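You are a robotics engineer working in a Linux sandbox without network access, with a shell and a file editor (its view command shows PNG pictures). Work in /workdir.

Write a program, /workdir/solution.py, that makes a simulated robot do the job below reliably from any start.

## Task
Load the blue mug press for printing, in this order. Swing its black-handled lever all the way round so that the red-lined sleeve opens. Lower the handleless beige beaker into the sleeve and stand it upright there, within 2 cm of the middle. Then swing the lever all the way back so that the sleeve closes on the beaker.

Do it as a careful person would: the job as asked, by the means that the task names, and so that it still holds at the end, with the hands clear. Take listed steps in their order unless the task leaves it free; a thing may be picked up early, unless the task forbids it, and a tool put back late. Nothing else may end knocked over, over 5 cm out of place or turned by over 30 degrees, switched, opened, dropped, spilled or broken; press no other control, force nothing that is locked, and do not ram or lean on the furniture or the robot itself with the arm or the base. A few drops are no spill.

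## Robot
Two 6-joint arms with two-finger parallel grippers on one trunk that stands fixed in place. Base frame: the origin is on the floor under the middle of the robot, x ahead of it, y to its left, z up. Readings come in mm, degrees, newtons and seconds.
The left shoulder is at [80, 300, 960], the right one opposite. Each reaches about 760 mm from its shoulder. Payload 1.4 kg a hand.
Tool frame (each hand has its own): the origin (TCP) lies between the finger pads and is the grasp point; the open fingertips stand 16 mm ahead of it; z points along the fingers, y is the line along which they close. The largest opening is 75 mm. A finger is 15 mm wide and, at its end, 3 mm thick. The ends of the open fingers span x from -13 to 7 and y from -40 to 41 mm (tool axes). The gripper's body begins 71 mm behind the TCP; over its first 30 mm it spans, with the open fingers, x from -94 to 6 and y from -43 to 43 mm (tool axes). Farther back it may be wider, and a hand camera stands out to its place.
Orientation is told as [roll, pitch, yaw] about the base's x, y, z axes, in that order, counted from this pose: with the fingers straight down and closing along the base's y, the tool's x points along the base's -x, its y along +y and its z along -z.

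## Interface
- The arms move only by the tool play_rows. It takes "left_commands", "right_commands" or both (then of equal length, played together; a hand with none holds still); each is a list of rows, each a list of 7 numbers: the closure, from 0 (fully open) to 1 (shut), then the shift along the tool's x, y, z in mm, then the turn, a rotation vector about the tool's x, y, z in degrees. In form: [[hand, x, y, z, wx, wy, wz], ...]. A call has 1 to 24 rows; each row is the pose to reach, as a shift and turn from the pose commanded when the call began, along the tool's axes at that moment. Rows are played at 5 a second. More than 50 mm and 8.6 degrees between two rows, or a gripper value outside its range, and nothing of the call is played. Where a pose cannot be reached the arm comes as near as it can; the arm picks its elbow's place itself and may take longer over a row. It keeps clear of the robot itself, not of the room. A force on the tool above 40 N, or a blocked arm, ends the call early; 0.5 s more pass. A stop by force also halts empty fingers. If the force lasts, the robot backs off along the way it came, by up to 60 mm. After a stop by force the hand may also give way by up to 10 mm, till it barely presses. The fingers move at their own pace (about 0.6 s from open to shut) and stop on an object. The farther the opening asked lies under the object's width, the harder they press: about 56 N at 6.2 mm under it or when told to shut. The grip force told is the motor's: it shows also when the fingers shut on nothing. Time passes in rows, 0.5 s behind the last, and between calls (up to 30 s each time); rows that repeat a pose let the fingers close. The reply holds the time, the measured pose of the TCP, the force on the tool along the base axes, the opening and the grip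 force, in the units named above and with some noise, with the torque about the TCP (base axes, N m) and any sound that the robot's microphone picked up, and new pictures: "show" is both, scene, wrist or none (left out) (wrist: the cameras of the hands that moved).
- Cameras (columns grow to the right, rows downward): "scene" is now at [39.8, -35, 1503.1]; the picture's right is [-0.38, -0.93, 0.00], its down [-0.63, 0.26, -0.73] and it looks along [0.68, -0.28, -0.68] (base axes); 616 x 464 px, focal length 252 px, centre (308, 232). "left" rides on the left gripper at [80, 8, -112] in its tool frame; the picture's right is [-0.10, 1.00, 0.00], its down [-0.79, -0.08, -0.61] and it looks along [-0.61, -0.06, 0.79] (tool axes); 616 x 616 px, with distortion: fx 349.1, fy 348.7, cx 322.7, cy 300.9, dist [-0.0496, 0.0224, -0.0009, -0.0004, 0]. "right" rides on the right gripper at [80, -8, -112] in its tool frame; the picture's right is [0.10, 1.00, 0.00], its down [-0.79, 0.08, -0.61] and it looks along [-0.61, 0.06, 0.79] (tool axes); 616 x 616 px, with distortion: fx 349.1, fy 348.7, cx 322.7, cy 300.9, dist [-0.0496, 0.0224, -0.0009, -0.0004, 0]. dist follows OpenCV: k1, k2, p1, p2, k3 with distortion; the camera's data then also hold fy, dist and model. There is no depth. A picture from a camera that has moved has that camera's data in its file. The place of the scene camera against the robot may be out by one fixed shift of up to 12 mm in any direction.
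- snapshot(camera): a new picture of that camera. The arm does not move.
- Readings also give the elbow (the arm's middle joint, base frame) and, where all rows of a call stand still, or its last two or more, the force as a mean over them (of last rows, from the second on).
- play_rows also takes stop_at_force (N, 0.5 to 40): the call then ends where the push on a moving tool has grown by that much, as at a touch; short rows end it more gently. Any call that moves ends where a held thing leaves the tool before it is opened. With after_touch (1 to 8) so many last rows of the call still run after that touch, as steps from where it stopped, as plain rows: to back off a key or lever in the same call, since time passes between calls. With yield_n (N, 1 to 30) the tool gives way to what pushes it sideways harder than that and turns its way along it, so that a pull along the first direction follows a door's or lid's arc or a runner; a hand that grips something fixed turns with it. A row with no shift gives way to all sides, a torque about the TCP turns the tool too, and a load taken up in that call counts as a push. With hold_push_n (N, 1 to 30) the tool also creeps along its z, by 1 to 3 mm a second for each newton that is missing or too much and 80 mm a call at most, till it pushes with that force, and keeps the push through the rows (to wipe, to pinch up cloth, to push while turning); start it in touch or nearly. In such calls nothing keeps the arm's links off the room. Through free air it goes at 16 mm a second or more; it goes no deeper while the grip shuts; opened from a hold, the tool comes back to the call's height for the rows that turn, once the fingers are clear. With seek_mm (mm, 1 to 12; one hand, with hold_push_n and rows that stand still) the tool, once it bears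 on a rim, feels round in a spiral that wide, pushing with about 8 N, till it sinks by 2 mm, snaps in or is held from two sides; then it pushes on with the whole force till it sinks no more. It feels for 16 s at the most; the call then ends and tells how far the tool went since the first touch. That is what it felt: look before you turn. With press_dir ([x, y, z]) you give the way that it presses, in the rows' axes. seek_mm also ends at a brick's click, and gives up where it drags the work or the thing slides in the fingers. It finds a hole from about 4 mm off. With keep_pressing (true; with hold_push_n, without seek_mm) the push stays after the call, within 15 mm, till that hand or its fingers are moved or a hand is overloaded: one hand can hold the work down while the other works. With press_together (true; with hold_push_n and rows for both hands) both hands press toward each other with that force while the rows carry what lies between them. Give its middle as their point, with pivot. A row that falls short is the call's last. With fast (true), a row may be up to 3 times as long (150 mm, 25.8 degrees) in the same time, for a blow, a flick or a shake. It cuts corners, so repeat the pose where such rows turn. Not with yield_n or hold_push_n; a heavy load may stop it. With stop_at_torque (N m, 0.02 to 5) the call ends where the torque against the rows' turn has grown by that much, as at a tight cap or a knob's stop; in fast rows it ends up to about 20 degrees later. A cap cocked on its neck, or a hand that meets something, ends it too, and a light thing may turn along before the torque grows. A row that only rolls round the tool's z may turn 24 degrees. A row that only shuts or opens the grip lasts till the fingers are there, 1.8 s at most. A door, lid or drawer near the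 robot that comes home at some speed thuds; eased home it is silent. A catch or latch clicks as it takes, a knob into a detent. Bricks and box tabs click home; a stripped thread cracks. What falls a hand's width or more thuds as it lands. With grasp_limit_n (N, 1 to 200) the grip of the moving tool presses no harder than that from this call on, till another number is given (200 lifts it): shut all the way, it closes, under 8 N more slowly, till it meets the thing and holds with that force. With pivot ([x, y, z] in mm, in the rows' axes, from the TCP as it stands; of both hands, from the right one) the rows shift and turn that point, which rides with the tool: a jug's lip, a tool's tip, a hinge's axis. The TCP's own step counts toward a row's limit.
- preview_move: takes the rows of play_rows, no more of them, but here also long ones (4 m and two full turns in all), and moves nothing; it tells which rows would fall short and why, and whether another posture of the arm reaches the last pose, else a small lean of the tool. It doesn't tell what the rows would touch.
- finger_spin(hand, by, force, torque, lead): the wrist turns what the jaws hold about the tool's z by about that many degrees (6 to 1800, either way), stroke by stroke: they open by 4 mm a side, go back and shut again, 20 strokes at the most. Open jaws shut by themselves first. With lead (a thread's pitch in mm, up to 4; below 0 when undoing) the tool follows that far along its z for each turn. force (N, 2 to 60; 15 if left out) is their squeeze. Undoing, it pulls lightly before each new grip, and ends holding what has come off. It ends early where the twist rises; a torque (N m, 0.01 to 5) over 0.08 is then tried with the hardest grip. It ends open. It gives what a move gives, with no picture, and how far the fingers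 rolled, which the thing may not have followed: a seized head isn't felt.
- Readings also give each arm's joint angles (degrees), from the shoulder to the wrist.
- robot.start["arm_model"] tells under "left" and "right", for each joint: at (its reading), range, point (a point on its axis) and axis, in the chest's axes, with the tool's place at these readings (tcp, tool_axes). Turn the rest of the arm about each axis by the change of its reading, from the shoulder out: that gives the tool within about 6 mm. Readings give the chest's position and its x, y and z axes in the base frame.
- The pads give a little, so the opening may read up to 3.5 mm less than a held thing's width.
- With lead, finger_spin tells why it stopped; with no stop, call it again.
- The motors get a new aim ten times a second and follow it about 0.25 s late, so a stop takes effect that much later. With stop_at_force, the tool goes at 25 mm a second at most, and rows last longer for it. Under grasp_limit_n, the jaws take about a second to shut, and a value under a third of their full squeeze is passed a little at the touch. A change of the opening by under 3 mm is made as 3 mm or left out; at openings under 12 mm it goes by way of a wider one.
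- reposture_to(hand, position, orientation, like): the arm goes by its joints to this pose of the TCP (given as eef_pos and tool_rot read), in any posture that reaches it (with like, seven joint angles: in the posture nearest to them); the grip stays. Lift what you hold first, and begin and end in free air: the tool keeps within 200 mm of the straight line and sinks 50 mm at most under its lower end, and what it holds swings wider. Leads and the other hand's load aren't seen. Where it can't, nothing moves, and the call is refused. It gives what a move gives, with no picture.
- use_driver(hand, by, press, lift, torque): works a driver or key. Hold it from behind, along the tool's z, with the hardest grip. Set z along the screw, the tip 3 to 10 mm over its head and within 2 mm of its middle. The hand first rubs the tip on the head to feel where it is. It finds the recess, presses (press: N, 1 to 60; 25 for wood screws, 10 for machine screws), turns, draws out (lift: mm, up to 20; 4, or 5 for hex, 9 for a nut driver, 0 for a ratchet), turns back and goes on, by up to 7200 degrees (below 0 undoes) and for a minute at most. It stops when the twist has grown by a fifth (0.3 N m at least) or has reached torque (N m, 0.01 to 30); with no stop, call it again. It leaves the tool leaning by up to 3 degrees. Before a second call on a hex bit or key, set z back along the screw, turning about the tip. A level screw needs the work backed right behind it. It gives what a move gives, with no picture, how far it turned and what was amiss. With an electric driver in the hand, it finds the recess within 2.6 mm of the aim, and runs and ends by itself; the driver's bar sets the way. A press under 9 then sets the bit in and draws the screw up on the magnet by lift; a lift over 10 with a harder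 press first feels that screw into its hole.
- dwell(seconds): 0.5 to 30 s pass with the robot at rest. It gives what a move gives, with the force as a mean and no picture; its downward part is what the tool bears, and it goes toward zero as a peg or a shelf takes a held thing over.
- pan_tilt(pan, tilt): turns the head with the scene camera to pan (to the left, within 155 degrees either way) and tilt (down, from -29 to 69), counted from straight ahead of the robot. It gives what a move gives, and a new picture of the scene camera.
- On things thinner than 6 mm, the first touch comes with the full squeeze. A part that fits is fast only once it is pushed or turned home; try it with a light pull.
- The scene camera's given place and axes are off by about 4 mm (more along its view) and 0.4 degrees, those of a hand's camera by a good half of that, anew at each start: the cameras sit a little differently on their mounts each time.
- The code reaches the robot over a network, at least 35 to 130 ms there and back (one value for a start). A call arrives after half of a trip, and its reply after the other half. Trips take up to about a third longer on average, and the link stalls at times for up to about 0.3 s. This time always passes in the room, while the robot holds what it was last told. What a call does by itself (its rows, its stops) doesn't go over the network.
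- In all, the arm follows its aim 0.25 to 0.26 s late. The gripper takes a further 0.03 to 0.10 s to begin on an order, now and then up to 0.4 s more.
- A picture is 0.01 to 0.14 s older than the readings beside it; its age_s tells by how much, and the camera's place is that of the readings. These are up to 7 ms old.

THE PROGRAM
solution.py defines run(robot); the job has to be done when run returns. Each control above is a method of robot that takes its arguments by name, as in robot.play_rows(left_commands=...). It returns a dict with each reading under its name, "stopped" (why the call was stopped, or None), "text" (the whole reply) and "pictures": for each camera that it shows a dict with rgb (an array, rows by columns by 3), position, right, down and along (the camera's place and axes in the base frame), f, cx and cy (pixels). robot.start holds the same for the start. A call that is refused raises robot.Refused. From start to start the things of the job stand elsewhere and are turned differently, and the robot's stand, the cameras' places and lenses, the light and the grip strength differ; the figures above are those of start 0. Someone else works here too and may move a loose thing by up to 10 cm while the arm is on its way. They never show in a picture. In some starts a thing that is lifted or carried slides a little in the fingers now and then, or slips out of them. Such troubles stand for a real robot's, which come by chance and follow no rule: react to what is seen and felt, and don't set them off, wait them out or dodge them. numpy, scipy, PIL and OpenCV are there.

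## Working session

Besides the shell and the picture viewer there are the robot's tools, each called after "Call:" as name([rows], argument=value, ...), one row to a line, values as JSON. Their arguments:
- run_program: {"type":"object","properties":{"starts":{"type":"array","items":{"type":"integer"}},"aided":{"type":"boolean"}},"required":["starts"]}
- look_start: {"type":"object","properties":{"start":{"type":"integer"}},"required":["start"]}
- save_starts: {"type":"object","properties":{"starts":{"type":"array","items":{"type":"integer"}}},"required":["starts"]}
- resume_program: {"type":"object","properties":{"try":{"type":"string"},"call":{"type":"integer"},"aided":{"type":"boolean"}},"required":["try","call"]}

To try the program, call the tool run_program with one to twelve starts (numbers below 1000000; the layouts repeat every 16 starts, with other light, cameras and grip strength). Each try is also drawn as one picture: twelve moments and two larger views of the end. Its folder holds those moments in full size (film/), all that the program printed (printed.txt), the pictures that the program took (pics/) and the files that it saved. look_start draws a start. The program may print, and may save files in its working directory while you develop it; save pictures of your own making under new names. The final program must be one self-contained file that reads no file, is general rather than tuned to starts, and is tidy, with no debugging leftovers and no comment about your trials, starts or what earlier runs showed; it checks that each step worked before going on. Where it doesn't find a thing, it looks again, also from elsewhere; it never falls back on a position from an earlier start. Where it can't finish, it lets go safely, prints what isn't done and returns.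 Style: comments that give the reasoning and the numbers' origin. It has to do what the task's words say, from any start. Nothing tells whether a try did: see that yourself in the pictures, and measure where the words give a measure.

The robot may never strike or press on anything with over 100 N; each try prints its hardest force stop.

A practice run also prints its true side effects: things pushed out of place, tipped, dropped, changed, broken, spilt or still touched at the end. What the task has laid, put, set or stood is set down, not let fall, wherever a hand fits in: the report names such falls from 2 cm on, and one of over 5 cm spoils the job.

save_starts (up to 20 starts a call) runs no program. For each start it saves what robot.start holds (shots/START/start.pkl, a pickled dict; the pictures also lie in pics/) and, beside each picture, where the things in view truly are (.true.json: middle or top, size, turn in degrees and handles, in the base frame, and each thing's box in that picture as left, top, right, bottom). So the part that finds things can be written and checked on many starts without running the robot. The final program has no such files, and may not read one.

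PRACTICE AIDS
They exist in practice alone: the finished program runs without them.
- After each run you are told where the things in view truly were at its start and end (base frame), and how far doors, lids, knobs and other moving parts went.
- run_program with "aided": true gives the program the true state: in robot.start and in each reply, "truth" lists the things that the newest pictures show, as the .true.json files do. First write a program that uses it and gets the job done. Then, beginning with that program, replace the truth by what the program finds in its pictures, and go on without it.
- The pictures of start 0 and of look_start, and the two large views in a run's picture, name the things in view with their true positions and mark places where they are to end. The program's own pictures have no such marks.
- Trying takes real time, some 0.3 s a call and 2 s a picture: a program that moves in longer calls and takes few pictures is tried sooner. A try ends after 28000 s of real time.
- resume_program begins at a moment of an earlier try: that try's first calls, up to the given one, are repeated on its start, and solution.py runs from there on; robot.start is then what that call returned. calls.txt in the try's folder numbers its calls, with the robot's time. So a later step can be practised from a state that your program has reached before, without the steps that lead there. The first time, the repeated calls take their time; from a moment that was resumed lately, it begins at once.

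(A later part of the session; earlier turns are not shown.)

Call:
run_program(starts=[554,600,601,602,603,604,605,606], aided=false)

```text
start 554: the program ran to its end; ended at 170 s after 92 calls; force stops 0; side effects: none; picture: runs/034_start554/film.png
truly, at the start (base frame, mm): mug press clamp middle [528.0, 8.0, 974.0], turned to 58.0 degrees (shut 0.0, open 58.0); bisque beaker middle [468.0, -271.0, 933.0], turned 32.0 degrees; mug press cradle top [598.0, 0.0, 904.0], turned -90.0 degrees; hardboard place mat middle [513.0, 280.0, 886.0], turned -87.0 degrees; hardboard place mat middle [513.0, 280.0, 882.0], turned -90.0 degrees; heat press heat dial middle [599.0, 465.0, 922.0], turned to 0.0 degrees (shut 0.0, open 180.0); transfer card middle [678.0, 280.0, 883.0], turned -93.0 degrees; transfer card middle [678.0, 280.0, 881.0], turned -90.0 degrees; screen bench fourth unit top drawer middle [617.0, 407.0, 741.0], slid to 0.0 (shut 0.0, open 380.0); heat press power switch middle [631.0, 480.0, 1015.0], turned to -24.0 degrees (shut -24.0, open 24.0); mug press jaw middle [573.0, 4.0, 949.0], turned to -0.0 degrees (shut 0.0, open 14.0); mug with transfer middle [668.0, -247.0, 927.0], turned -90.0 degrees; screen bench fourth unit second drawer middle [617.0, 407.0, 595.0], slid to 0.0 (shut 0.0, open 380.0); mug press middle [633.0, 0.0, 960.0], turned -90.0 degrees; heat press middle [698.0, 625.0, 947.0], turned -90.0 degrees
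truly, at the end (base frame, mm): mug press clamp middle [528.0, 9.0, 974.0], turned to 57.9 degrees (shut 0.0, open 58.0); bisque beaker middle [604.0, 4.0, 959.0], turned 10.0 degrees; mug press cradle top [598.0, 0.0, 904.0], turned -90.0 degrees; hardboard place mat middle [513.0, 280.0, 886.0], turned -87.0 degrees; hardboard place mat middle [513.0, 280.0, 882.0], turned -90.0 degrees; heat press heat dial middle [599.0, 465.0, 922.0], turned to 0.0 degrees (shut 0.0, open 180.0); mug with transfer middle [668.0, -247.0, 927.0], turned -90.0 degrees; transfer card middle [678.0, 280.0, 883.0], turned -93.0 degrees; transfer card middle [678.0, 280.0, 881.0], turned -90.0 degrees
truly, parts that move: mug press clamp turns from 0 (shut) to 58 (open) degrees: 58 at the start, -0 to 58 on the way, 57.9 at the end; heat press heat dial turns from 0 (shut) to 180 (open) degrees: 0 at the start, 0 to 0 on the way, 0 at the end; screen bench fourth unit top drawer slides from 0 (shut) to 380 (open) mm: 0 at the start, 0 to 0 on the way, 0 at the end; heat press power switch turns from -24 (shut) to 24 (open) degrees: -24 at the start, -24 to -24 on the way, -24 at the end; mug press jaw turns from 0 (shut) to 14 (open) degrees: -0 at the start, -0 to 2.9 on the way, 2.8 at the end; screen bench fourth unit second drawer slides from 0 (shut) to 380 (open) mm: 0 at the start, 0 to 0 on the way, 0 at the end; mug press power switch turns from -24 (shut) to 24 (open) degrees: -24 at the start, -24 to -24 on the way, -24 at the end
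Done: the beaker stands in the closed sleeve, 9 mm from its middle.

start 600: the program ran to its end; ended at 162 s after 87 calls; force stops 0; side effects: none; picture: runs/034_start600/film.png
truly, at the start (base frame, mm): mug press clamp middle [528.0, -42.0, 974.0], turned to 58.0 degrees (shut 0.0, open 58.0); bisque beaker middle [511.0, -326.0, 933.0], turned 55.0 degrees; mug press cradle top [598.0, -50.0, 904.0], turned -90.0 degrees; hardboard place mat middle [513.0, 230.0, 886.0], turned -87.0 degrees; hardboard place mat middle [513.0, 230.0, 882.0], turned -90.0 degrees; heat press heat dial middle [599.0, 415.0, 922.0], turned to 0.0 degrees (shut 0.0, open 180.0); screen bench fourth unit top drawer middle [617.0, 357.0, 741.0], slid to 0.0 (shut 0.0, open 380.0); transfer card middle [678.0, 230.0, 883.0], turned -93.0 degrees; transfer card middle [678.0, 230.0, 881.0], turned -90.0 degrees; mug with transfer middle [668.0, -297.0, 927.0], turned -90.0 degrees; screen bench fourth unit second drawer middle [617.0, 357.0, 595.0], slid to 0.0 (shut 0.0, open 380.0); mug press jaw middle [573.0, -46.0, 949.0], turned to -0.0 degrees (shut 0.0, open 14.0); heat press middle [698.0, 575.0, 947.0], turned -90.0 degrees
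truly, at the end (base frame, mm): mug press clamp middle [528.0, -42.0, 974.0], turned to 57.9 degrees (shut 0.0, open 58.0); bisque beaker middle [605.0, -47.0, 958.0], turned 72.0 degrees; mug press cradle top [598.0, -50.0, 904.0], turned -90.0 degrees; hardboard place mat middle [513.0, 230.0, 886.0], turned -87.0 degrees; hardboard place mat middle [513.0, 230.0, 882.0], turned -90.0 degrees; heat press power switch middle [631.0, 430.0, 1015.0], turned to -24.0 degrees (shut -24.0, open 24.0); heat press heat dial middle [599.0, 415.0, 922.0], turned to 0.0 degrees (shut 0.0, open 180.0); mug with transfer middle [668.0, -297.0, 927.0], turned -90.0 degrees; mug press jaw middle [570.0, -46.0, 949.0], turned to 2.6 degrees (shut 0.0, open 14.0); transfer card middle [678.0, 230.0, 883.0], turned -93.0 degrees; transfer card middle [678.0, 230.0, 881.0], turned -90.0 degrees; heat press hot plate middle [683.0, 620.0, 1117.0], slid to -0.0 (shut 0.0, open 14.0); heat press middle [698.0, 575.0, 947.0], turned -90.0 degrees
truly, parts that move: mug press clamp turns from 0 (shut) to 58 (open) degrees: 58 at the start, 0 to 58 on the way, 57.9 at the end; heat press heat dial turns from 0 (shut) to 180 (open) degrees: 0 at the start, 0 to 0 on the way, 0 at the end; screen bench fourth unit top drawer slides from 0 (shut) to 380 (open) mm: 0 at the start, 0 to 0 on the way, 0 at the end; screen bench fourth unit second drawer slides from 0 (shut) to 380 (open) mm: 0 at the start, 0 to 0 on the way, 0 at the end; mug press jaw turns from 0 (shut) to 14 (open) degrees: -0 at the start, -0 to 2.7 on the way, 2.6 at the end; heat press hot plate slides from 0 (shut) to 14 (open) mm: -0 at the start, -0 to -0 on the way, -0 at the end; mug press power switch turns from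 -24 (shut) to 24 (open) degrees: -24 at the start, -24 to -24 on the way, -24 at the end; heat press power switch turns from -24 (shut) to 24 (open) degrees: -24 at the start, -24 to -24 on the way, -24 at the end
Done: the beaker stands in the closed sleeve, 6 mm from its middle.

start 601: the program ran to its end; ended at 148 s after 77 calls; force stops 0; side effects: none; picture: runs/034_start601/film.png
truly, at the start (base frame, mm): mug press clamp middle [528.0, 8.0, 974.0], turned to 58.0 degrees (shut 0.0, open 58.0); bisque beaker middle [500.0, -188.0, 933.0], turned 48.0 degrees; hardboard place mat middle [513.0, 280.0, 886.0], turned -87.0 degrees; hardboard place mat middle [513.0, 280.0, 882.0], turned -90.0 degrees; heat press heat dial middle [599.0, 465.0, 922.0], turned to 0.0 degrees (shut 0.0, open 180.0); transfer card middle [678.0, 280.0, 883.0], turned -93.0 degrees; transfer card middle [678.0, 280.0, 881.0], turned -90.0 degrees; mug with transfer middle [668.0, -247.0, 927.0], turned -90.0 degrees; screen bench fourth unit top drawer middle [617.0, 407.0, 741.0], slid to 0.0 (shut 0.0, open 380.0); heat press power switch middle [631.0, 480.0, 1015.0], turned to -24.0 degrees (shut -24.0, open 24.0); mug press jaw middle [573.0, 4.0, 949.0], turned to -0.0 degrees (shut 0.0, open 14.0); screen bench fourth unit second drawer middle [617.0, 407.0, 595.0], slid to 0.0 (shut 0.0, open 380.0); mug press middle [633.0, 0.0, 960.0], turned -90.0 degrees; heat press middle [698.0, 625.0, 947.0], turned -90.0 degrees; screen bench fifth unit door middle [449.0, -162.0, 466.0], turned to 0.0 degrees (shut 0.0, open 95.0)
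truly, at the end (base frame, mm): mug press clamp middle [528.0, 8.0, 974.0], turned to 57.9 degrees (shut 0.0, open 58.0); bisque beaker middle [605.0, 3.0, 958.0], turned 70.0 degrees; mug press cradle top [598.0, 0.0, 904.0], turned -90.0 degrees; hardboard place mat middle [513.0, 280.0, 886.0], turned -87.0 degrees; hardboard place mat middle [513.0, 280.0, 882.0], turned -90.0 degrees; heat press power switch middle [631.0, 480.0, 1015.0], turned to -24.0 degrees (shut -24.0, open 24.0); heat press heat dial middle [599.0, 465.0, 922.0], turned to 0.0 degrees (shut 0.0, open 180.0); mug with transfer middle [668.0, -247.0, 927.0], turned -90.0 degrees; transfer card middle [678.0, 280.0, 883.0], turned -93.0 degrees; transfer card middle [678.0, 280.0, 881.0], turned -90.0 degrees
truly, parts that move: mug press clamp turns from 0 (shut) to 58 (open) degrees: 58 at the start, -0 to 58 on the way, 57.9 at the end; heat press heat dial turns from 0 (shut) to 180 (open) degrees: 0 at the start, 0 to 0 on the way, 0 at the end; screen bench fourth unit top drawer slides from 0 (shut) to 380 (open) mm: 0 at the start, 0 to 0 on the way, 0 at the end; heat press power switch turns from -24 (shut) to 24 (open) degrees: -24 at the start, -24 to -24 on the way, -24 at the end; mug press jaw turns from 0 (shut) to 14 (open) degrees: -0 at the start, -0 to 3 on the way, 2.8 at the end; screen bench fourth unit second drawer slides from 0 (shut) to 380 (open) mm: 0 at the start, 0 to 0 on the way, 0 at the end; screen bench fifth unit door turns from 0 (shut) to 95 (open) degrees: 0 at the start, 0 to 0 on the way, 0 at the end; mug press power switch turns from -24 (shut) to 24 (open) degrees: -24 at the start, -24 to -24 on the way, -24 at the end
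Done: the beaker stands in the closed sleeve, 10 mm from its middle.

start 602: the program ran to its end; ended at 151 s after 78 calls; force stops 0; side effects: none; picture: runs/034_start602/film.png
truly, at the start (base frame, mm): mug press clamp middle [528.0, 8.0, 974.0], turned to 58.0 degrees (shut 0.0, open 58.0); bisque beaker middle [468.0, -271.0, 933.0], turned 32.0 degrees; mug press cradle top [598.0, 0.0, 904.0], turned -90.0 degrees; hardboard place mat middle [513.0, 280.0, 886.0], turned -87.0 degrees; hardboard place mat middle [513.0, 280.0, 882.0], turned -90.0 degrees; heat press heat dial middle [599.0, 465.0, 922.0], turned to 0.0 degrees (shut 0.0, open 180.0); transfer card middle [678.0, 280.0, 883.0], turned -93.0 degrees; transfer card middle [678.0, 280.0, 881.0], turned -90.0 degrees; screen bench fourth unit top drawer middle [617.0, 407.0, 741.0], slid to 0.0 (shut 0.0, open 380.0); mug press jaw middle [573.0, 4.0, 949.0], turned to -0.0 degrees (shut 0.0, open 14.0); mug with transfer middle [668.0, -247.0, 927.0], turned -90.0 degrees; screen bench fourth unit second drawer middle [617.0, 407.0, 595.0], slid to 0.0 (shut 0.0, open 380.0); mug press middle [633.0, 0.0, 960.0], turned -90.0 degrees; heat press middle [698.0, 625.0, 947.0], turned -90.0 degrees
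truly, at the end (base frame, mm): mug press clamp middle [528.0, 8.0, 974.0], turned to 57.9 degrees (shut 0.0, open 58.0); bisque beaker middle [604.0, 1.0, 959.0], turned 70.0 degrees; mug press cradle top [598.0, 0.0, 904.0], turned -90.0 degrees; hardboard place mat middle [513.0, 280.0, 886.0], turned -87.0 degrees; hardboard place mat middle [513.0, 280.0, 882.0], turned -90.0 degrees; heat press heat dial middle [599.0, 465.0, 922.0], turned to 0.0 degrees (shut 0.0, open 180.0); mug with transfer middle [668.0, -247.0, 927.0], turned -90.0 degrees; transfer card middle [678.0, 280.0, 883.0], turned -93.0 degrees; transfer card middle [678.0, 280.0, 881.0], turned -90.0 degrees
truly, parts that move: mug press clamp turns from 0 (shut) to 58 (open) degrees: 58 at the start, -0 to 58 on the way, 57.9 at the end; heat press heat dial turns from 0 (shut) to 180 (open) degrees: 0 at the start, 0 to 0 on the way, 0 at the end; screen bench fourth unit top drawer slides from 0 (shut) to 380 (open) mm: 0 at the start, 0 to 0 on the way, 0 at the end; mug press jaw turns from 0 (shut) to 14 (open) degrees: -0 at the start, -0 to 2.6 on the way, 2.5 at the end; screen bench fourth unit second drawer slides from 0 (shut) to 380 (open) mm: 0 at the start, 0 to 0 on the way, 0 at the end; mug press power switch turns from -24 (shut) to 24 (open) degrees: -24 at the start, -24 to -24 on the way, -24 at the end; heat press power switch turns from -24 (shut) to 24 (open) degrees: -24 at the start, -24 to -24 on the way, -24 at the end
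Done: the beaker stands in the closed sleeve, 6 mm from its middle.

start 603: the program ran to its end; ended at 194 s after 112 calls; force stops 0; side effects: none; picture: runs/034_start603/film.png
truly, at the start (base frame, mm): mug press clamp middle [578.0, 158.0, 974.0], turned to 58.0 degrees (shut 0.0, open 58.0); bisque beaker middle [607.0, -72.0, 933.0], turned 170.0 degrees; hardboard place mat middle [563.0, 430.0, 886.0], turned -87.0 degrees; hardboard place mat middle [563.0, 430.0, 882.0], turned -90.0 degrees; mug press jaw middle [623.0, 154.0, 949.0], turned to -0.0 degrees (shut 0.0, open 14.0); transfer card middle [728.0, 430.0, 883.0], turned -93.0 degrees; transfer card middle [728.0, 430.0, 881.0], turned -90.0 degrees; mug press middle [683.0, 150.0, 960.0], turned -90.0 degrees; mug with transfer middle [718.0, -97.0, 927.0], turned -90.0 degrees; screen bench fourth unit top drawer middle [667.0, 557.0, 741.0], slid to 0.0 (shut 0.0, open 380.0); heat press heat dial middle [649.0, 615.0, 922.0], turned to 0.0 degrees (shut 0.0, open 180.0)
truly, at the end (base frame, mm): mug press clamp middle [578.0, 158.0, 974.0], turned to 57.9 degrees (shut 0.0, open 58.0); bisque beaker middle [656.0, 152.0, 958.0], turned -127.0 degrees; hardboard place mat middle [563.0, 430.0, 886.0], turned -87.0 degrees; hardboard place mat middle [563.0, 430.0, 882.0], turned -90.0 degrees; mug press jaw middle [620.0, 154.0, 949.0], turned to 2.3 degrees (shut 0.0, open 14.0)
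truly, parts that move: mug press clamp turns from 0 (shut) to 58 (open) degrees: 58 at the start, -0 to 58 on the way, 57.9 at the end; mug press jaw turns from 0 (shut) to 14 (open) degrees: -0 at the start, -0 to 2.4 on the way, 2.3 at the end; screen bench fourth unit top drawer slides from 0 (shut) to 380 (open) mm: 0 at the start, 0 to 0 on the way, 0 at the end; heat press heat dial turns from 0 (shut) to 180 (open) degrees: 0 at the start, 0 to 0 on the way, 0 at the end; mug press power switch turns from -24 (shut) to 24 (open) degrees: -24 at the start, -24 to -24 on the way, -24 at the end
Done: the beaker stands in the closed sleeve, 8 mm from its middle.

start 604: the program ran to its end; ended at 167 s after 94 calls; force stops 0; side effects: none; picture: runs/034_start604/film.png
truly, at the start (base frame, mm): mug press clamp middle [578.0, 158.0, 974.0], turned to 58.0 degrees (shut 0.0, open 58.0); bisque beaker middle [589.0, -104.0, 933.0], turned 90.0 degrees; mug press cradle top [648.0, 150.0, 904.0], turned -90.0 degrees; hardboard place mat middle [563.0, 430.0, 886.0], turned -87.0 degrees; hardboard place mat middle [563.0, 430.0, 882.0], turned -90.0 degrees; mug press jaw middle [623.0, 154.0, 949.0], turned to -0.0 degrees (shut 0.0, open 14.0); transfer card middle [728.0, 430.0, 883.0], turned -93.0 degrees; transfer card middle [728.0, 430.0, 881.0], turned -90.0 degrees; mug press middle [683.0, 150.0, 960.0], turned -90.0 degrees; mug with transfer middle [718.0, -97.0, 927.0], turned -90.0 degrees; screen bench fourth unit top drawer middle [667.0, 557.0, 741.0], slid to 0.0 (shut 0.0, open 380.0); heat press heat dial middle [649.0, 615.0, 922.0], turned to 0.0 degrees (shut 0.0, open 180.0)
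truly, at the end (base frame, mm): mug press clamp middle [578.0, 158.0, 974.0], turned to 57.9 degrees (shut 0.0, open 58.0); bisque beaker middle [656.0, 151.0, 958.0], turned 114.0 degrees; hardboard place mat middle [563.0, 430.0, 886.0], turned -87.0 degrees; hardboard place mat middle [563.0, 430.0, 882.0], turned -90.0 degrees; mug press jaw middle [620.0, 154.0, 949.0], turned to 2.5 degrees (shut 0.0, open 14.0)
truly, parts that move: mug press clamp turns from 0 (shut) to 58 (open) degrees: 58 at the start, -0 to 58 on the way, 57.9 at the end; mug press jaw turns from 0 (shut) to 14 (open) degrees: -0 at the start, -0 to 2.6 on the way, 2.5 at the end; screen bench fourth unit top drawer slides from 0 (shut) to 380 (open) mm: 0 at the start, 0 to 0 on the way, 0 at the end; heat press heat dial turns from 0 (shut) to 180 (open) degrees: 0 at the start, 0 to 0 on the way, 0 at the end; mug press power switch turns from -24 (shut) to 24 (open) degrees: -24 at the start, -24 to -24 on the way, -24 at the end
Done: the beaker stands in the closed sleeve, 7 mm from its middle.

start 605: the program ran to its end; ended at 164 s after 86 calls; force stops 0; side effects: none; picture: runs/034_start605/film.png
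truly, at the start (base frame, mm): mug press clamp middle [528.0, 8.0, 974.0], turned to 58.0 degrees (shut 0.0, open 58.0); bisque beaker middle [484.0, -250.0, 933.0], turned -116.0 degrees; mug press cradle top [598.0, 0.0, 904.0], turned -90.0 degrees; hardboard place mat middle [513.0, 280.0, 886.0], turned -87.0 degrees; hardboard place mat middle [513.0, 280.0, 882.0], turned -90.0 degrees; heat press heat dial middle [599.0, 465.0, 922.0], turned to 0.0 degrees (shut 0.0, open 180.0); transfer card middle [678.0, 280.0, 883.0], turned -93.0 degrees; transfer card middle [678.0, 280.0, 881.0], turned -90.0 degrees; screen bench fourth unit top drawer middle [617.0, 407.0, 741.0], slid to 0.0 (shut 0.0, open 380.0); mug press jaw middle [573.0, 4.0, 949.0], turned to -0.0 degrees (shut 0.0, open 14.0); mug with transfer middle [668.0, -247.0, 927.0], turned -90.0 degrees; screen bench fourth unit second drawer middle [617.0, 407.0, 595.0], slid to 0.0 (shut 0.0, open 380.0); mug press middle [633.0, 0.0, 960.0], turned -90.0 degrees; heat press middle [698.0, 625.0, 947.0], turned -90.0 degrees
truly, at the end (base frame, mm): mug press clamp middle [528.0, 8.0, 974.0], turned to 57.9 degrees (shut 0.0, open 58.0); bisque beaker middle [605.0, 2.0, 958.0], turned -110.0 degrees; mug press cradle top [598.0, 0.0, 904.0], turned -90.0 degrees; hardboard place mat middle [513.0, 280.0, 886.0], turned -87.0 degrees; hardboard place mat middle [513.0, 280.0, 882.0], turned -90.0 degrees; heat press heat dial middle [599.0, 465.0, 922.0], turned to 0.0 degrees (shut 0.0, open 180.0); mug with transfer middle [668.0, -247.0, 927.0], turned -90.0 degrees; transfer card middle [678.0, 280.0, 883.0], turned -93.0 degrees; transfer card middle [678.0, 280.0, 881.0], turned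 -90.0 degrees
truly, parts that move: mug press clamp turns from 0 (shut) to 58 (open) degrees: 58 at the start, -0 to 58 on the way, 57.9 at the end; heat press heat dial turns from 0 (shut) to 180 (open) degrees: 0 at the start, 0 to 0 on the way, 0 at the end; screen bench fourth unit top drawer slides from 0 (shut) to 380 (open) mm: 0 at the start, 0 to 0 on the way, 0 at the end; mug press jaw turns from 0 (shut) to 14 (open) degrees: -0 at the start, -0 to 2.8 on the way, 2.6 at the end; screen bench fourth unit second drawer slides from 0 (shut) to 380 (open) mm: 0 at the start, 0 to 0 on the way, 0 at the end; mug press power switch turns from -24 (shut) to 24 (open) degrees: -24 at the start, -24 to -24 on the way, -24 at the end; heat press power switch turns from -24 (shut) to 24 (open) degrees: -24 at the start, -24 to -24 on the way, -24 at the end
Done: the beaker stands in the closed sleeve, 8 mm from its middle.

start 606: the program ran to its end; ended at 149 s after 77 calls; force stops 0; side effects: none; picture: runs/034_start606/film.png
truly, at the start (base frame, mm): mug press clamp middle [578.0, 158.0, 974.0], turned to 58.0 degrees (shut 0.0, open 58.0); bisque beaker middle [550.0, -124.0, 933.0], turned -97.0 degrees; hardboard place mat middle [563.0, 430.0, 886.0], turned -87.0 degrees; hardboard place mat middle [563.0, 430.0, 882.0], turned -90.0 degrees; mug press jaw middle [623.0, 154.0, 949.0], turned to -0.0 degrees (shut 0.0, open 14.0); transfer card middle [728.0, 430.0, 883.0], turned -93.0 degrees; transfer card middle [728.0, 430.0, 881.0], turned -90.0 degrees; mug press middle [683.0, 150.0, 960.0], turned -90.0 degrees; mug with transfer middle [718.0, -97.0, 927.0], turned -90.0 degrees; screen bench fourth unit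 top drawer middle [667.0, 557.0, 741.0], slid to 0.0 (shut 0.0, open 380.0)
truly, at the end (base frame, mm): mug press clamp middle [578.0, 158.0, 974.0], turned to 57.9 degrees (shut 0.0, open 58.0); bisque beaker middle [655.0, 151.0, 959.0], turned -67.0 degrees; hardboard place mat middle [563.0, 430.0, 886.0], turned -87.0 degrees; hardboard place mat middle [563.0, 430.0, 882.0], turned -90.0 degrees; mug press jaw middle [620.0, 154.0, 949.0], turned to 2.4 degrees (shut 0.0, open 14.0)
truly, parts that move: mug press clamp turns from 0 (shut) to 58 (open) degrees: 58 at the start, -0 to 58 on the way, 57.9 at the end; mug press jaw turns from 0 (shut) to 14 (open) degrees: -0 at the start, -0 to 2.5 on the way, 2.4 at the end; screen bench fourth unit top drawer slides from 0 (shut) to 380 (open) mm: 0 at the start, 0 to 0 on the way, 0 at the end; mug press power switch turns from -24 (shut) to 24 (open) degrees: -24 at the start, -24 to -24 on the way, -24 at the end; heat press heat dial turns from 0 (shut) to 180 (open) degrees: 0 at the start, 0 to 0 on the way, 0 at the end
Done: the beaker stands in the closed sleeve, 6 mm from its middle.
```

Call:
run_program(starts=[607,608,609,610,611,612,613,614,615], aided=false)

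```text
start 607: the program ran to its end; ended at 179 s after 95 calls; force stops 0; side effects: none; picture: runs/035_start607/film.png
truly, at the start (base frame, mm): mug press clamp middle [528.0, -42.0, 974.0], turned to 58.0 degrees (shut 0.0, open 58.0); bisque beaker middle [454.0, -140.0, 933.0], turned -91.0 degrees; hardboard place mat middle [513.0, 230.0, 886.0], turned -87.0 degrees; hardboard place mat middle [513.0, 230.0, 882.0], turned -90.0 degrees; heat press heat dial middle [599.0, 415.0, 922.0], turned to 0.0 degrees (shut 0.0, open 180.0); mug with transfer middle [668.0, -297.0, 927.0], turned -90.0 degrees; screen bench fourth unit top drawer middle [617.0, 357.0, 741.0], slid to 0.0 (shut 0.0, open 380.0); transfer card middle [678.0, 230.0, 883.0], turned -93.0 degrees; transfer card middle [678.0, 230.0, 881.0], turned -90.0 degrees; mug press jaw middle [573.0, -46.0, 949.0], turned to -0.0 degrees (shut 0.0, open 14.0); screen bench fourth unit second drawer middle [617.0, 357.0, 595.0], slid to 0.0 (shut 0.0, open 380.0); mug press middle [633.0, -50.0, 960.0], turned -90.0 degrees; heat press middle [698.0, 575.0, 947.0], turned -90.0 degrees; screen bench fifth unit door middle [449.0, -212.0, 466.0], turned to 0.0 degrees (shut 0.0, open 95.0)
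truly, at the end (base frame, mm): mug press clamp middle [528.0, -42.0, 974.0], turned to 57.9 degrees (shut 0.0, open 58.0); bisque beaker middle [605.0, -47.0, 958.0], turned -110.0 degrees; mug press cradle top [598.0, -50.0, 904.0], turned -90.0 degrees; hardboard place mat middle [513.0, 230.0, 886.0], turned -87.0 degrees; hardboard place mat middle [513.0, 230.0, 882.0], turned -90.0 degrees; heat press power switch middle [631.0, 430.0, 1015.0], turned to -24.0 degrees (shut -24.0, open 24.0); heat press heat dial middle [599.0, 415.0, 922.0], turned to 0.0 degrees (shut 0.0, open 180.0); mug with transfer middle [668.0, -297.0, 927.0], turned -90.0 degrees; mug press jaw middle [570.0, -45.0, 949.0], turned to 2.8 degrees (shut 0.0, open 14.0); heat press hot plate middle [683.0, 620.0, 1117.0], slid to -0.0 (shut 0.0, open 14.0); transfer card middle [678.0, 230.0, 883.0], turned -93.0 degrees; transfer card middle [678.0, 230.0, 881.0], turned -90.0 degrees
truly, parts that move: mug press clamp turns from 0 (shut) to 58 (open) degrees: 58 at the start, -0 to 58 on the way, 57.9 at the end; heat press heat dial turns from 0 (shut) to 180 (open) degrees: 0 at the start, 0 to 0 on the way, 0 at the end; screen bench fourth unit top drawer slides from 0 (shut) to 380 (open) mm: 0 at the start, 0 to 0 on the way, 0 at the end; mug press jaw turns from 0 (shut) to 14 (open) degrees: -0 at the start, -0 to 2.9 on the way, 2.8 at the end; screen bench fourth unit second drawer slides from 0 (shut) to 380 (open) mm: 0 at the start, 0 to 0 on the way, 0 at the end; screen bench fifth unit door turns from 0 (shut) to 95 (open) degrees: 0 at the start, 0 to 0 on the way, 0 at the end; heat press hot plate slides from 0 (shut) to 14 (open) mm: -0 at the start, -0 to -0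 on the way, -0 at the end; mug press power switch turns from -24 (shut) to 24 (open) degrees: -24 at the start, -24 to -24 on the way, -24 at the end
Done: the beaker stands in the closed sleeve, 7 mm from its middle.

start 608: the program ran to its end; ended at 163 s after 90 calls; force stops 0; side effects: none; picture: runs/035_start608/film.png
truly, at the start (base frame, mm): mug press clamp middle [528.0, 8.0, 974.0], turned to 58.0 degrees (shut 0.0, open 58.0); bisque beaker middle [528.0, -220.0, 933.0], turned -39.0 degrees; mug press cradle top [598.0, 0.0, 904.0], turned -90.0 degrees; hardboard place mat middle [513.0, 280.0, 886.0], turned -87.0 degrees; hardboard place mat middle [513.0, 280.0, 882.0], turned -90.0 degrees; heat press heat dial middle [599.0, 465.0, 922.0], turned to 0.0 degrees (shut 0.0, open 180.0); transfer card middle [678.0, 280.0, 883.0], turned -93.0 degrees; transfer card middle [678.0, 280.0, 881.0], turned -90.0 degrees; screen bench fourth unit top drawer middle [617.0, 407.0, 741.0], slid to 0.0 (shut 0.0, open 380.0); mug with transfer middle [668.0, -247.0, 927.0], turned -90.0 degrees; mug press jaw middle [573.0, 4.0, 949.0], turned to -0.0 degrees (shut 0.0, open 14.0); screen bench fourth unit second drawer middle [617.0, 407.0, 595.0], slid to 0.0 (shut 0.0, open 380.0); mug press middle [633.0, 0.0, 960.0], turned -90.0 degrees; heat press middle [698.0, 625.0, 947.0], turned -90.0 degrees; screen bench fifth unit door middle [449.0, -162.0, 466.0], turned to 0.0 degrees (shut 0.0, open 95.0)
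truly, at the end (base frame, mm): mug press clamp middle [528.0, 8.0, 974.0], turned to 57.9 degrees (shut 0.0, open 58.0); bisque beaker middle [605.0, 3.0, 958.0], turned -50.0 degrees; mug press cradle top [598.0, 0.0, 904.0], turned -90.0 degrees; hardboard place mat middle [513.0, 280.0, 886.0], turned -87.0 degrees; hardboard place mat middle [513.0, 280.0, 882.0], turned -90.0 degrees; heat press heat dial middle [599.0, 465.0, 922.0], turned to 0.0 degrees (shut 0.0, open 180.0); mug with transfer middle [668.0, -247.0, 927.0], turned -90.0 degrees; transfer card middle [678.0, 280.0, 883.0], turned -93.0 degrees; transfer card middle [678.0, 280.0, 881.0], turned -90.0 degrees
truly, parts that move: mug press clamp turns from 0 (shut) to 58 (open) degrees: 58 at the start, -0 to 58 on the way, 57.9 at the end; heat press heat dial turns from 0 (shut) to 180 (open) degrees: 0 at the start, 0 to 0 on the way, 0 at the end; screen bench fourth unit top drawer slides from 0 (shut) to 380 (open) mm: 0 at the start, 0 to 0 on the way, 0 at the end; mug press jaw turns from 0 (shut) to 14 (open) degrees: -0 at the start, -0 to 2.9 on the way, 2.8 at the end; screen bench fourth unit second drawer slides from 0 (shut) to 380 (open) mm: 0 at the start, 0 to 0 on the way, 0 at the end; screen bench fifth unit door turns from 0 (shut) to 95 (open) degrees: 0 at the start, 0 to 0 on the way, 0 at the end; mug press power switch turns from -24 (shut) to 24 (open) degrees: -24 at the start, -24 to -24 on the way, -24 at the end; heat press power switch turns from -24 (shut) to 24 (open) degrees: -24 at the start, -24 to -24 on the way, -24 at the end
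Done: the beaker stands in the closed sleeve, 9 mm from its middle.

start 609: the program ran to its end; ended at 141 s after 72 calls; force stops 0; side effects: bisque ware tipped; bisque beaker was let fall 2 cm into its place; picture: runs/035_start609/film.png
truly, at the start (base frame, mm): mug press clamp middle [528.0, -42.0, 974.0], turned to 58.0 degrees (shut 0.0, open 58.0); bisque beaker middle [560.0, -301.0, 933.0], turned 76.0 degrees; mug press cradle top [598.0, -50.0, 904.0], turned -90.0 degrees; hardboard place mat middle [513.0, 230.0, 886.0], turned -87.0 degrees; hardboard place mat middle [513.0, 230.0, 882.0], turned -90.0 degrees; heat press heat dial middle [599.0, 415.0, 922.0], turned to 0.0 degrees (shut 0.0, open 180.0); screen bench fourth unit top drawer middle [617.0, 357.0, 741.0], slid to 0.0 (shut 0.0, open 380.0); mug with transfer middle [668.0, -297.0, 927.0], turned -90.0 degrees; transfer card middle [678.0, 230.0, 883.0], turned -93.0 degrees; transfer card middle [678.0, 230.0, 881.0], turned -90.0 degrees; mug press jaw middle [573.0, -46.0, 949.0], turned to -0.0 degrees (shut 0.0, open 14.0); screen bench fourth unit second drawer middle [617.0, 357.0, 595.0], slid to 0.0 (shut 0.0, open 380.0); mug press middle [633.0, -50.0, 960.0], turned -90.0 degrees; heat press middle [698.0, 575.0, 947.0], turned -90.0 degrees; screen bench fifth unit door middle [449.0, -212.0, 466.0], turned to 0.0 degrees (shut 0.0, open 95.0)
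truly, at the end (base frame, mm): mug press clamp middle [510.0, 37.0, 974.0], turned to 0.0 degrees (shut 0.0, open 58.0); bisque beaker middle [551.0, -222.0, 912.0], turned -20.0 degrees; mug press cradle top [598.0, -50.0, 904.0], turned -90.0 degrees; hardboard place mat middle [513.0, 230.0, 886.0], turned -87.0 degrees; hardboard place mat middle [513.0, 230.0, 882.0], turned -90.0 degrees; heat press heat dial middle [599.0, 415.0, 922.0], turned to 0.0 degrees (shut 0.0, open 180.0); mug with transfer middle [668.0, -297.0, 927.0], turned -90.0 degrees; transfer card middle [678.0, 230.0, 883.0], turned -93.0 degrees; transfer card middle [678.0, 230.0, 881.0], turned -90.0 degrees; heat press hot plate middle [683.0, 620.0, 1117.0], slid to -0.0 (shut 0.0, open 14.0); heat press middle [698.0, 575.0, 947.0], turned -90.0 degrees; mug press jaw middle [530.0, -4.0, 949.0], turned to -0.0 degrees (shut 0.0, open 14.0)
truly, parts that move: mug press clamp turns from 0 (shut) to 58 (open) degrees: 58 at the start, -0 to 58 on the way, 0 at the end; heat press heat dial turns from 0 (shut) to 180 (open) degrees: 0 at the start, 0 to 0 on the way, 0 at the end; screen bench fourth unit top drawer slides from 0 (shut) to 380 (open) mm: 0 at the start, 0 to 0 on the way, 0 at the end; mug press jaw turns from 0 (shut) to 14 (open) degrees: -0 at the start, -0 to -0 on the way, -0 at the end; screen bench fourth unit second drawer slides from 0 (shut) to 380 (open) mm: 0 at the start, 0 to 0 on the way, 0 at the end; screen bench fifth unit door turns from 0 (shut) to 95 (open) degrees: 0 at the start, 0 to 0 on the way, 0 at the end; heat press hot plate slides from 0 (shut) to 14 (open) mm: -0 at the start, -0 to -0 on the way, -0 at the end; mug press power switch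 turns from -24 (shut) to 24 (open) degrees: -24 at the start, -24 to -24 on the way, -24 at the end
Not done: stand the beaker in the sleeve, close the sleeve on it (the beaker is nowhere seen standing).

start 610: the program ran to its end; ended at 156 s after 82 calls; force stops 0; side effects: none; picture: runs/035_start610/film.png
truly, at the start (base frame, mm): mug press clamp middle [528.0, 58.0, 974.0], turned to 58.0 degrees (shut 0.0, open 58.0); bisque beaker middle [462.0, -243.0, 933.0], turned 117.0 degrees; mug press cradle top [598.0, 50.0, 904.0], turned -90.0 degrees; hardboard place mat middle [513.0, 330.0, 886.0], turned -87.0 degrees; hardboard place mat middle [513.0, 330.0, 882.0], turned -90.0 degrees; transfer card middle [678.0, 330.0, 883.0], turned -93.0 degrees; screen bench fourth unit top drawer middle [617.0, 457.0, 741.0], slid to 0.0 (shut 0.0, open 380.0); mug press jaw middle [573.0, 54.0, 949.0], turned to -0.0 degrees (shut 0.0, open 14.0); mug with transfer middle [668.0, -197.0, 927.0], turned -90.0 degrees; mug press middle [633.0, 50.0, 960.0], turned -90.0 degrees; screen bench fourth unit second drawer middle [617.0, 457.0, 595.0], slid to 0.0 (shut 0.0, open 380.0)
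truly, at the end (base frame, mm): mug press clamp middle [528.0, 58.0, 974.0], turned to 57.9 degrees (shut 0.0, open 58.0); bisque beaker middle [605.0, 53.0, 958.0], turned 129.0 degrees; hardboard place mat middle [513.0, 330.0, 886.0], turned -87.0 degrees; hardboard place mat middle [513.0, 330.0, 882.0], turned -90.0 degrees; heat press heat dial middle [599.0, 515.0, 922.0], turned to 0.0 degrees (shut 0.0, open 180.0); heat press power switch middle [631.0, 530.0, 1015.0], turned to -24.0 degrees (shut -24.0, open 24.0); transfer card middle [678.0, 330.0, 883.0], turned -93.0 degrees; transfer card middle [678.0, 330.0, 881.0], turned -90.0 degrees; mug press jaw middle [570.0, 55.0, 949.0], turned to 2.9 degrees (shut 0.0, open 14.0); mug with transfer middle [668.0, -197.0, 927.0], turned -90.0 degrees
truly, parts that move: mug press clamp turns from 0 (shut) to 58 (open) degrees: 58 at the start, -0 to 58 on the way, 57.9 at the end; screen bench fourth unit top drawer slides from 0 (shut) to 380 (open) mm: 0 at the start, 0 to 0 on the way, 0 at the end; mug press jaw turns from 0 (shut) to 14 (open) degrees: -0 at the start, -0 to 3.1 on the way, 2.9 at the end; screen bench fourth unit second drawer slides from 0 (shut) to 380 (open) mm: 0 at the start, 0 to 0 on the way, 0 at the end; heat press heat dial turns from 0 (shut) to 180 (open) degrees: 0 at the start, 0 to 0 on the way, 0 at the end; mug press power switch turns from -24 (shut) to 24 (open) degrees: -24 at the start, -24 to -24 on the way, -24 at the end; heat press power switch turns from -24 (shut) to 24 (open) degrees: -24 at the start, -24 to -24 on the way, -24 at the end
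Done: the beaker stands in the closed sleeve, 8 mm from its middle.

start 611: the program ran to its end; ended at 154 s after 81 calls; force stops 0; side effects: none; picture: runs/035_start611/film.png
truly, at the start (base frame, mm): mug press clamp middle [528.0, 8.0, 974.0], turned to 58.0 degrees (shut 0.0, open 58.0); bisque beaker middle [451.0, -224.0, 933.0], turned -79.0 degrees; mug press cradle top [598.0, 0.0, 904.0], turned -90.0 degrees; hardboard place mat middle [513.0, 280.0, 886.0], turned -87.0 degrees; hardboard place mat middle [513.0, 280.0, 882.0], turned -90.0 degrees; heat press heat dial middle [599.0, 465.0, 922.0], turned to 0.0 degrees (shut 0.0, open 180.0); transfer card middle [678.0, 280.0, 883.0], turned -93.0 degrees; transfer card middle [678.0, 280.0, 881.0], turned -90.0 degrees; screen bench fourth unit top drawer middle [617.0, 407.0, 741.0], slid to 0.0 (shut 0.0, open 380.0); mug press jaw middle [573.0, 4.0, 949.0], turned to -0.0 degrees (shut 0.0, open 14.0); mug with transfer middle [668.0, -247.0, 927.0], turned -90.0 degrees; screen bench fourth unit second drawer middle [617.0, 407.0, 595.0], slid to 0.0 (shut 0.0, open 380.0); mug press middle [633.0, 0.0, 960.0], turned -90.0 degrees; heat press middle [698.0, 625.0, 947.0], turned -90.0 degrees
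truly, at the end (base frame, mm): mug press clamp middle [528.0, 8.0, 974.0], turned to 57.9 degrees (shut 0.0, open 58.0); bisque beaker middle [605.0, 3.0, 958.0], turned -51.0 degrees; hardboard place mat middle [513.0, 280.0, 886.0], turned -87.0 degrees; hardboard place mat middle [513.0, 280.0, 882.0], turned -90.0 degrees; heat press power switch middle [631.0, 480.0, 1015.0], turned to -24.0 degrees (shut -24.0, open 24.0); heat press heat dial middle [599.0, 465.0, 922.0], turned to 0.0 degrees (shut 0.0, open 180.0); mug with transfer middle [668.0, -247.0, 927.0], turned -90.0 degrees; transfer card middle [678.0, 280.0, 883.0], turned -93.0 degrees; transfer card middle [678.0, 280.0, 881.0], turned -90.0 degrees
truly, parts that move: mug press clamp turns from 0 (shut) to 58 (open) degrees: 58 at the start, -0 to 58 on the way, 57.9 at the end; heat press heat dial turns from 0 (shut) to 180 (open) degrees: 0 at the start, 0 to 0 on the way, 0 at the end; screen bench fourth unit top drawer slides from 0 (shut) to 380 (open) mm: 0 at the start, 0 to 0 on the way, 0 at the end; mug press jaw turns from 0 (shut) to 14 (open) degrees: -0 at the start, -0 to 3 on the way, 2.9 at the end; screen bench fourth unit second drawer slides from 0 (shut) to 380 (open) mm: 0 at the start, 0 to 0 on the way, 0 at the end; mug press power switch turns from -24 (shut) to 24 (open) degrees: -24 at the start, -24 to -24 on the way, -24 at the end; heat press power switch turns from -24 (shut) to 24 (open) degrees: -24 at the start, -24 to -24 on the way, -24 at the end
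Done: the beaker stands in the closed sleeve, 9 mm from its middle.

start 612: the program ran to its end; ended at 171 s after 96 calls; force stops 0; side effects: none; picture: runs/035_start612/film.png
truly, at the start (base frame, mm): mug press clamp middle [528.0, 58.0, 974.0], turned to 58.0 degrees (shut 0.0, open 58.0); bisque beaker middle [532.0, -163.0, 933.0], turned -40.0 degrees; mug press cradle top [598.0, 50.0, 904.0], turned -90.0 degrees; hardboard place mat middle [513.0, 330.0, 886.0], turned -87.0 degrees; hardboard place mat middle [513.0, 330.0, 882.0], turned -90.0 degrees; transfer card middle [678.0, 330.0, 883.0], turned -93.0 degrees; mug with transfer middle [668.0, -197.0, 927.0], turned -90.0 degrees; mug press jaw middle [573.0, 54.0, 949.0], turned to -0.0 degrees (shut 0.0, open 14.0); screen bench fourth unit top drawer middle [617.0, 457.0, 741.0], slid to 0.0 (shut 0.0, open 380.0); mug press middle [633.0, 50.0, 960.0], turned -90.0 degrees; screen bench fourth unit second drawer middle [617.0, 457.0, 595.0], slid to 0.0 (shut 0.0, open 380.0)
truly, at the end (base frame, mm): mug press clamp middle [528.0, 58.0, 974.0], turned to 57.9 degrees (shut 0.0, open 58.0); bisque beaker middle [607.0, 53.0, 959.0], turned -4.0 degrees; hardboard place mat middle [513.0, 330.0, 886.0], turned -87.0 degrees; hardboard place mat middle [513.0, 330.0, 882.0], turned -90.0 degrees; heat press heat dial middle [599.0, 515.0, 922.0], turned to 0.0 degrees (shut 0.0, open 180.0); heat press power switch middle [631.0, 530.0, 1015.0], turned to -24.0 degrees (shut -24.0, open 24.0); transfer card middle [678.0, 330.0, 883.0], turned -93.0 degrees; transfer card middle [678.0, 330.0, 881.0], turned -90.0 degrees; mug press jaw middle [571.0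, 54.0, 949.0], turned to 2.1 degrees (shut 0.0, open 14.0); mug with transfer middle [668.0, -197.0, 927.0], turned -90.0 degrees
truly, parts that move: mug press clamp turns from 0 (shut) to 58 (open) degrees: 58 at the start, -0 to 58 on the way, 57.9 at the end; mug press jaw turns from 0 (shut) to 14 (open) degrees: -0 at the start, -0 to 2.2 on the way, 2.1 at the end; screen bench fourth unit top drawer slides from 0 (shut) to 380 (open) mm: 0 at the start, 0 to 0 on the way, 0 at the end; screen bench fourth unit second drawer slides from 0 (shut) to 380 (open) mm: 0 at the start, 0 to 0 on the way, 0 at the end; heat press heat dial turns from 0 (shut) to 180 (open) degrees: 0 at the start, 0 to 0 on the way, 0 at the end; mug press power switch turns from -24 (shut) to 24 (open) degrees: -24 at the start, -24 to -24 on the way, -24 at the end; heat press power switch turns from -24 (shut) to 24 (open) degrees: -24 at the start, -24 to -24 on the way, -24 at the end
Done: the beaker stands in the closed sleeve, 10 mm from its middle.

start 613: the program ran to its end; ended at 162 s after 91 calls; force stops 0; side effects: none; picture: runs/035_start613/film.png
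truly, at the start (base frame, mm): mug press clamp middle [578.0, 158.0, 974.0], turned to 58.0 degrees (shut 0.0, open 58.0); bisque beaker middle [560.0, -136.0, 933.0], turned 95.0 degrees; hardboard place mat middle [563.0, 430.0, 886.0], turned -87.0 degrees; hardboard place mat middle [563.0, 430.0, 882.0], turned -90.0 degrees; mug press jaw middle [623.0, 154.0, 949.0], turned to -0.0 degrees (shut 0.0, open 14.0); transfer card middle [728.0, 430.0, 883.0], turned -93.0 degrees; transfer card middle [728.0, 430.0, 881.0], turned -90.0 degrees; mug press middle [683.0, 150.0, 960.0], turned -90.0 degrees; mug with transfer middle [718.0, -97.0, 927.0], turned -90.0 degrees; screen bench fourth unit top drawer middle [667.0, 557.0, 741.0], slid to 0.0 (shut 0.0, open 380.0)
truly, at the end (base frame, mm): mug press clamp middle [578.0, 158.0, 974.0], turned to 57.9 degrees (shut 0.0, open 58.0); bisque beaker middle [656.0, 151.0, 958.0], turned 113.0 degrees; hardboard place mat middle [563.0, 430.0, 886.0], turned -87.0 degrees; hardboard place mat middle [563.0, 430.0, 882.0], turned -90.0 degrees; mug press jaw middle [620.0, 154.0, 949.0], turned to 2.5 degrees (shut 0.0, open 14.0)
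truly, parts that move: mug press clamp turns from 0 (shut) to 58 (open) degrees: 58 at the start, 0 to 58 on the way, 57.9 at the end; mug press jaw turns from 0 (shut) to 14 (open) degrees: -0 at the start, -0 to 2.6 on the way, 2.5 at the end; screen bench fourth unit top drawer slides from 0 (shut) to 380 (open) mm: 0 at the start, 0 to 0 on the way, 0 at the end; mug press power switch turns from -24 (shut) to 24 (open) degrees: -24 at the start, -24 to -24 on the way, -24 at the end; heat press power switch turns from -24 (shut) to 24 (open) degrees: -24 at the start, -24 to -24 on the way, -24 at the end
Done: the beaker stands in the closed sleeve, 8 mm from its middle.

start 614: the program ran to its end; ended at 202 s after 116 calls; force stops 0; side effects: none; picture: runs/035_start614/film.png
truly, at the start (base frame, mm): mug press clamp middle [528.0, 58.0, 974.0], turned to 58.0 degrees (shut 0.0, open 58.0); bisque beaker middle [548.0, -207.0, 933.0], turned 11.0 degrees; mug press cradle top [598.0, 50.0, 904.0], turned -90.0 degrees; hardboard place mat middle [513.0, 330.0, 886.0], turned -87.0 degrees; hardboard place mat middle [513.0, 330.0, 882.0], turned -90.0 degrees; transfer card middle [678.0, 330.0, 883.0], turned -93.0 degrees; transfer card middle [678.0, 330.0, 881.0], turned -90.0 degrees; heat press heat dial middle [599.0, 515.0, 922.0], turned to 0.0 degrees (shut 0.0, open 180.0); mug with transfer middle [668.0, -197.0, 927.0], turned -90.0 degrees; screen bench fourth unit top drawer middle [617.0, 457.0, 741.0], slid to 0.0 (shut 0.0, open 380.0); mug press jaw middle [573.0, 54.0, 949.0], turned to -0.0 degrees (shut 0.0, open 14.0); heat press power switch middle [631.0, 530.0, 1015.0], turned to -24.0 degrees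 (shut -24.0, open 24.0); mug press middle [633.0, 50.0, 960.0], turned -90.0 degrees; screen bench fourth unit second drawer middle [617.0, 457.0, 595.0], slid to 0.0 (shut 0.0, open 380.0)
truly, at the end (base frame, mm): mug press clamp middle [528.0, 58.0, 974.0], turned to 57.9 degrees (shut 0.0, open 58.0); bisque beaker middle [607.0, 53.0, 958.0], turned 56.0 degrees; hardboard place mat middle [513.0, 330.0, 886.0], turned -87.0 degrees; hardboard place mat middle [513.0, 330.0, 882.0], turned -90.0 degrees; heat press power switch middle [631.0, 530.0, 1015.0], turned to -24.0 degrees (shut -24.0, open 24.0); heat press heat dial middle [599.0, 515.0, 922.0], turned to 0.0 degrees (shut 0.0, open 180.0); transfer card middle [678.0, 330.0, 883.0], turned -93.0 degrees; transfer card middle [678.0, 330.0, 881.0], turned -90.0 degrees; mug press jaw middle [571.0, 54.0, 949.0], turned to 2.1 degrees (shut 0.0, open 14.0); mug with transfer middle [668.0, -197.0, 927.0], turned -90.0 degrees
truly, parts that move: mug press clamp turns from 0 (shut) to 58 (open) degrees: 58 at the start, -0 to 58 on the way, 57.9 at the end; heat press heat dial turns from 0 (shut) to 180 (open) degrees: 0 at the start, 0 to 0 on the way, 0 at the end; screen bench fourth unit top drawer slides from 0 (shut) to 380 (open) mm: 0 at the start, 0 to 0 on the way, 0 at the end; mug press jaw turns from 0 (shut) to 14 (open) degrees: -0 at the start, -0 to 2.3 on the way, 2.1 at the end; heat press power switch turns from -24 (shut) to 24 (open) degrees: -24 at the start, -24 to -24 on the way, -24 at the end; screen bench fourth unit second drawer slides from 0 (shut) to 380 (open) mm: 0 at the start, 0 to 0 on the way, 0 at the end; mug press power switch turns from -24 (shut) to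 24 (open) degrees: -24 at the start, -24 to -24 on the way, -24 at the end
Done: the beaker stands in the closed sleeve, 9 mm from its middle.

start 615: the program ran to its end; ended at 207 s after 112 calls; force stops 0; side effects: none; picture: runs/035_start615/film.png
truly, at the start (base frame, mm): mug press clamp middle [578.0, 158.0, 974.0], turned to 58.0 degrees (shut 0.0, open 58.0); bisque beaker middle [572.0, -141.0, 933.0], turned -2.0 degrees; mug press cradle top [648.0, 150.0, 904.0], turned -90.0 degrees; hardboard place mat middle [563.0, 430.0, 886.0], turned -87.0 degrees; hardboard place mat middle [563.0, 430.0, 882.0], turned -90.0 degrees; mug press jaw middle [623.0, 154.0, 949.0], turned to -0.0 degrees (shut 0.0, open 14.0); transfer card middle [728.0, 430.0, 883.0], turned -93.0 degrees; transfer card middle [728.0, 430.0, 881.0], turned -90.0 degrees; mug press middle [683.0, 150.0, 960.0], turned -90.0 degrees; mug with transfer middle [718.0, -97.0, 927.0], turned -90.0 degrees; screen bench fourth unit top drawer middle [667.0, 557.0, 741.0], slid to 0.0 (shut 0.0, open 380.0)
truly, at the end (base frame, mm): mug press clamp middle [578.0, 158.0, 974.0], turned to 57.9 degrees (shut 0.0, open 58.0); bisque beaker middle [657.0, 152.0, 959.0], turned 55.0 degrees; hardboard place mat middle [563.0, 430.0, 886.0], turned -87.0 degrees; hardboard place mat middle [563.0, 430.0, 882.0], turned -90.0 degrees; mug press jaw middle [621.0, 154.0, 949.0], turned to 2.2 degrees (shut 0.0, open 14.0)
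truly, parts that move: mug press clamp turns from 0 (shut) to 58 (open) degrees: 58 at the start, -0 to 58 on the way, 57.9 at the end; mug press jaw turns from 0 (shut) to 14 (open) degrees: -0 at the start, -0 to 2.2 on the way, 2.2 at the end; screen bench fourth unit top drawer slides from 0 (shut) to 380 (open) mm: 0 at the start, 0 to 0 on the way, 0 at the end; mug press power switch turns from -24 (shut) to 24 (open) degrees: -24 at the start, -24 to -24 on the way, -24 at the end; heat press power switch turns from -24 (shut) to 24 (open) degrees: -24 at the start, -24 to -24 on the way, -24 at the end; heat press heat dial turns from 0 (shut) to 180 (open) degrees: 0 at the start, 0 to 0 on the way, 0 at the end
Done: the beaker stands in the closed sleeve, 8 mm from its middle.
```

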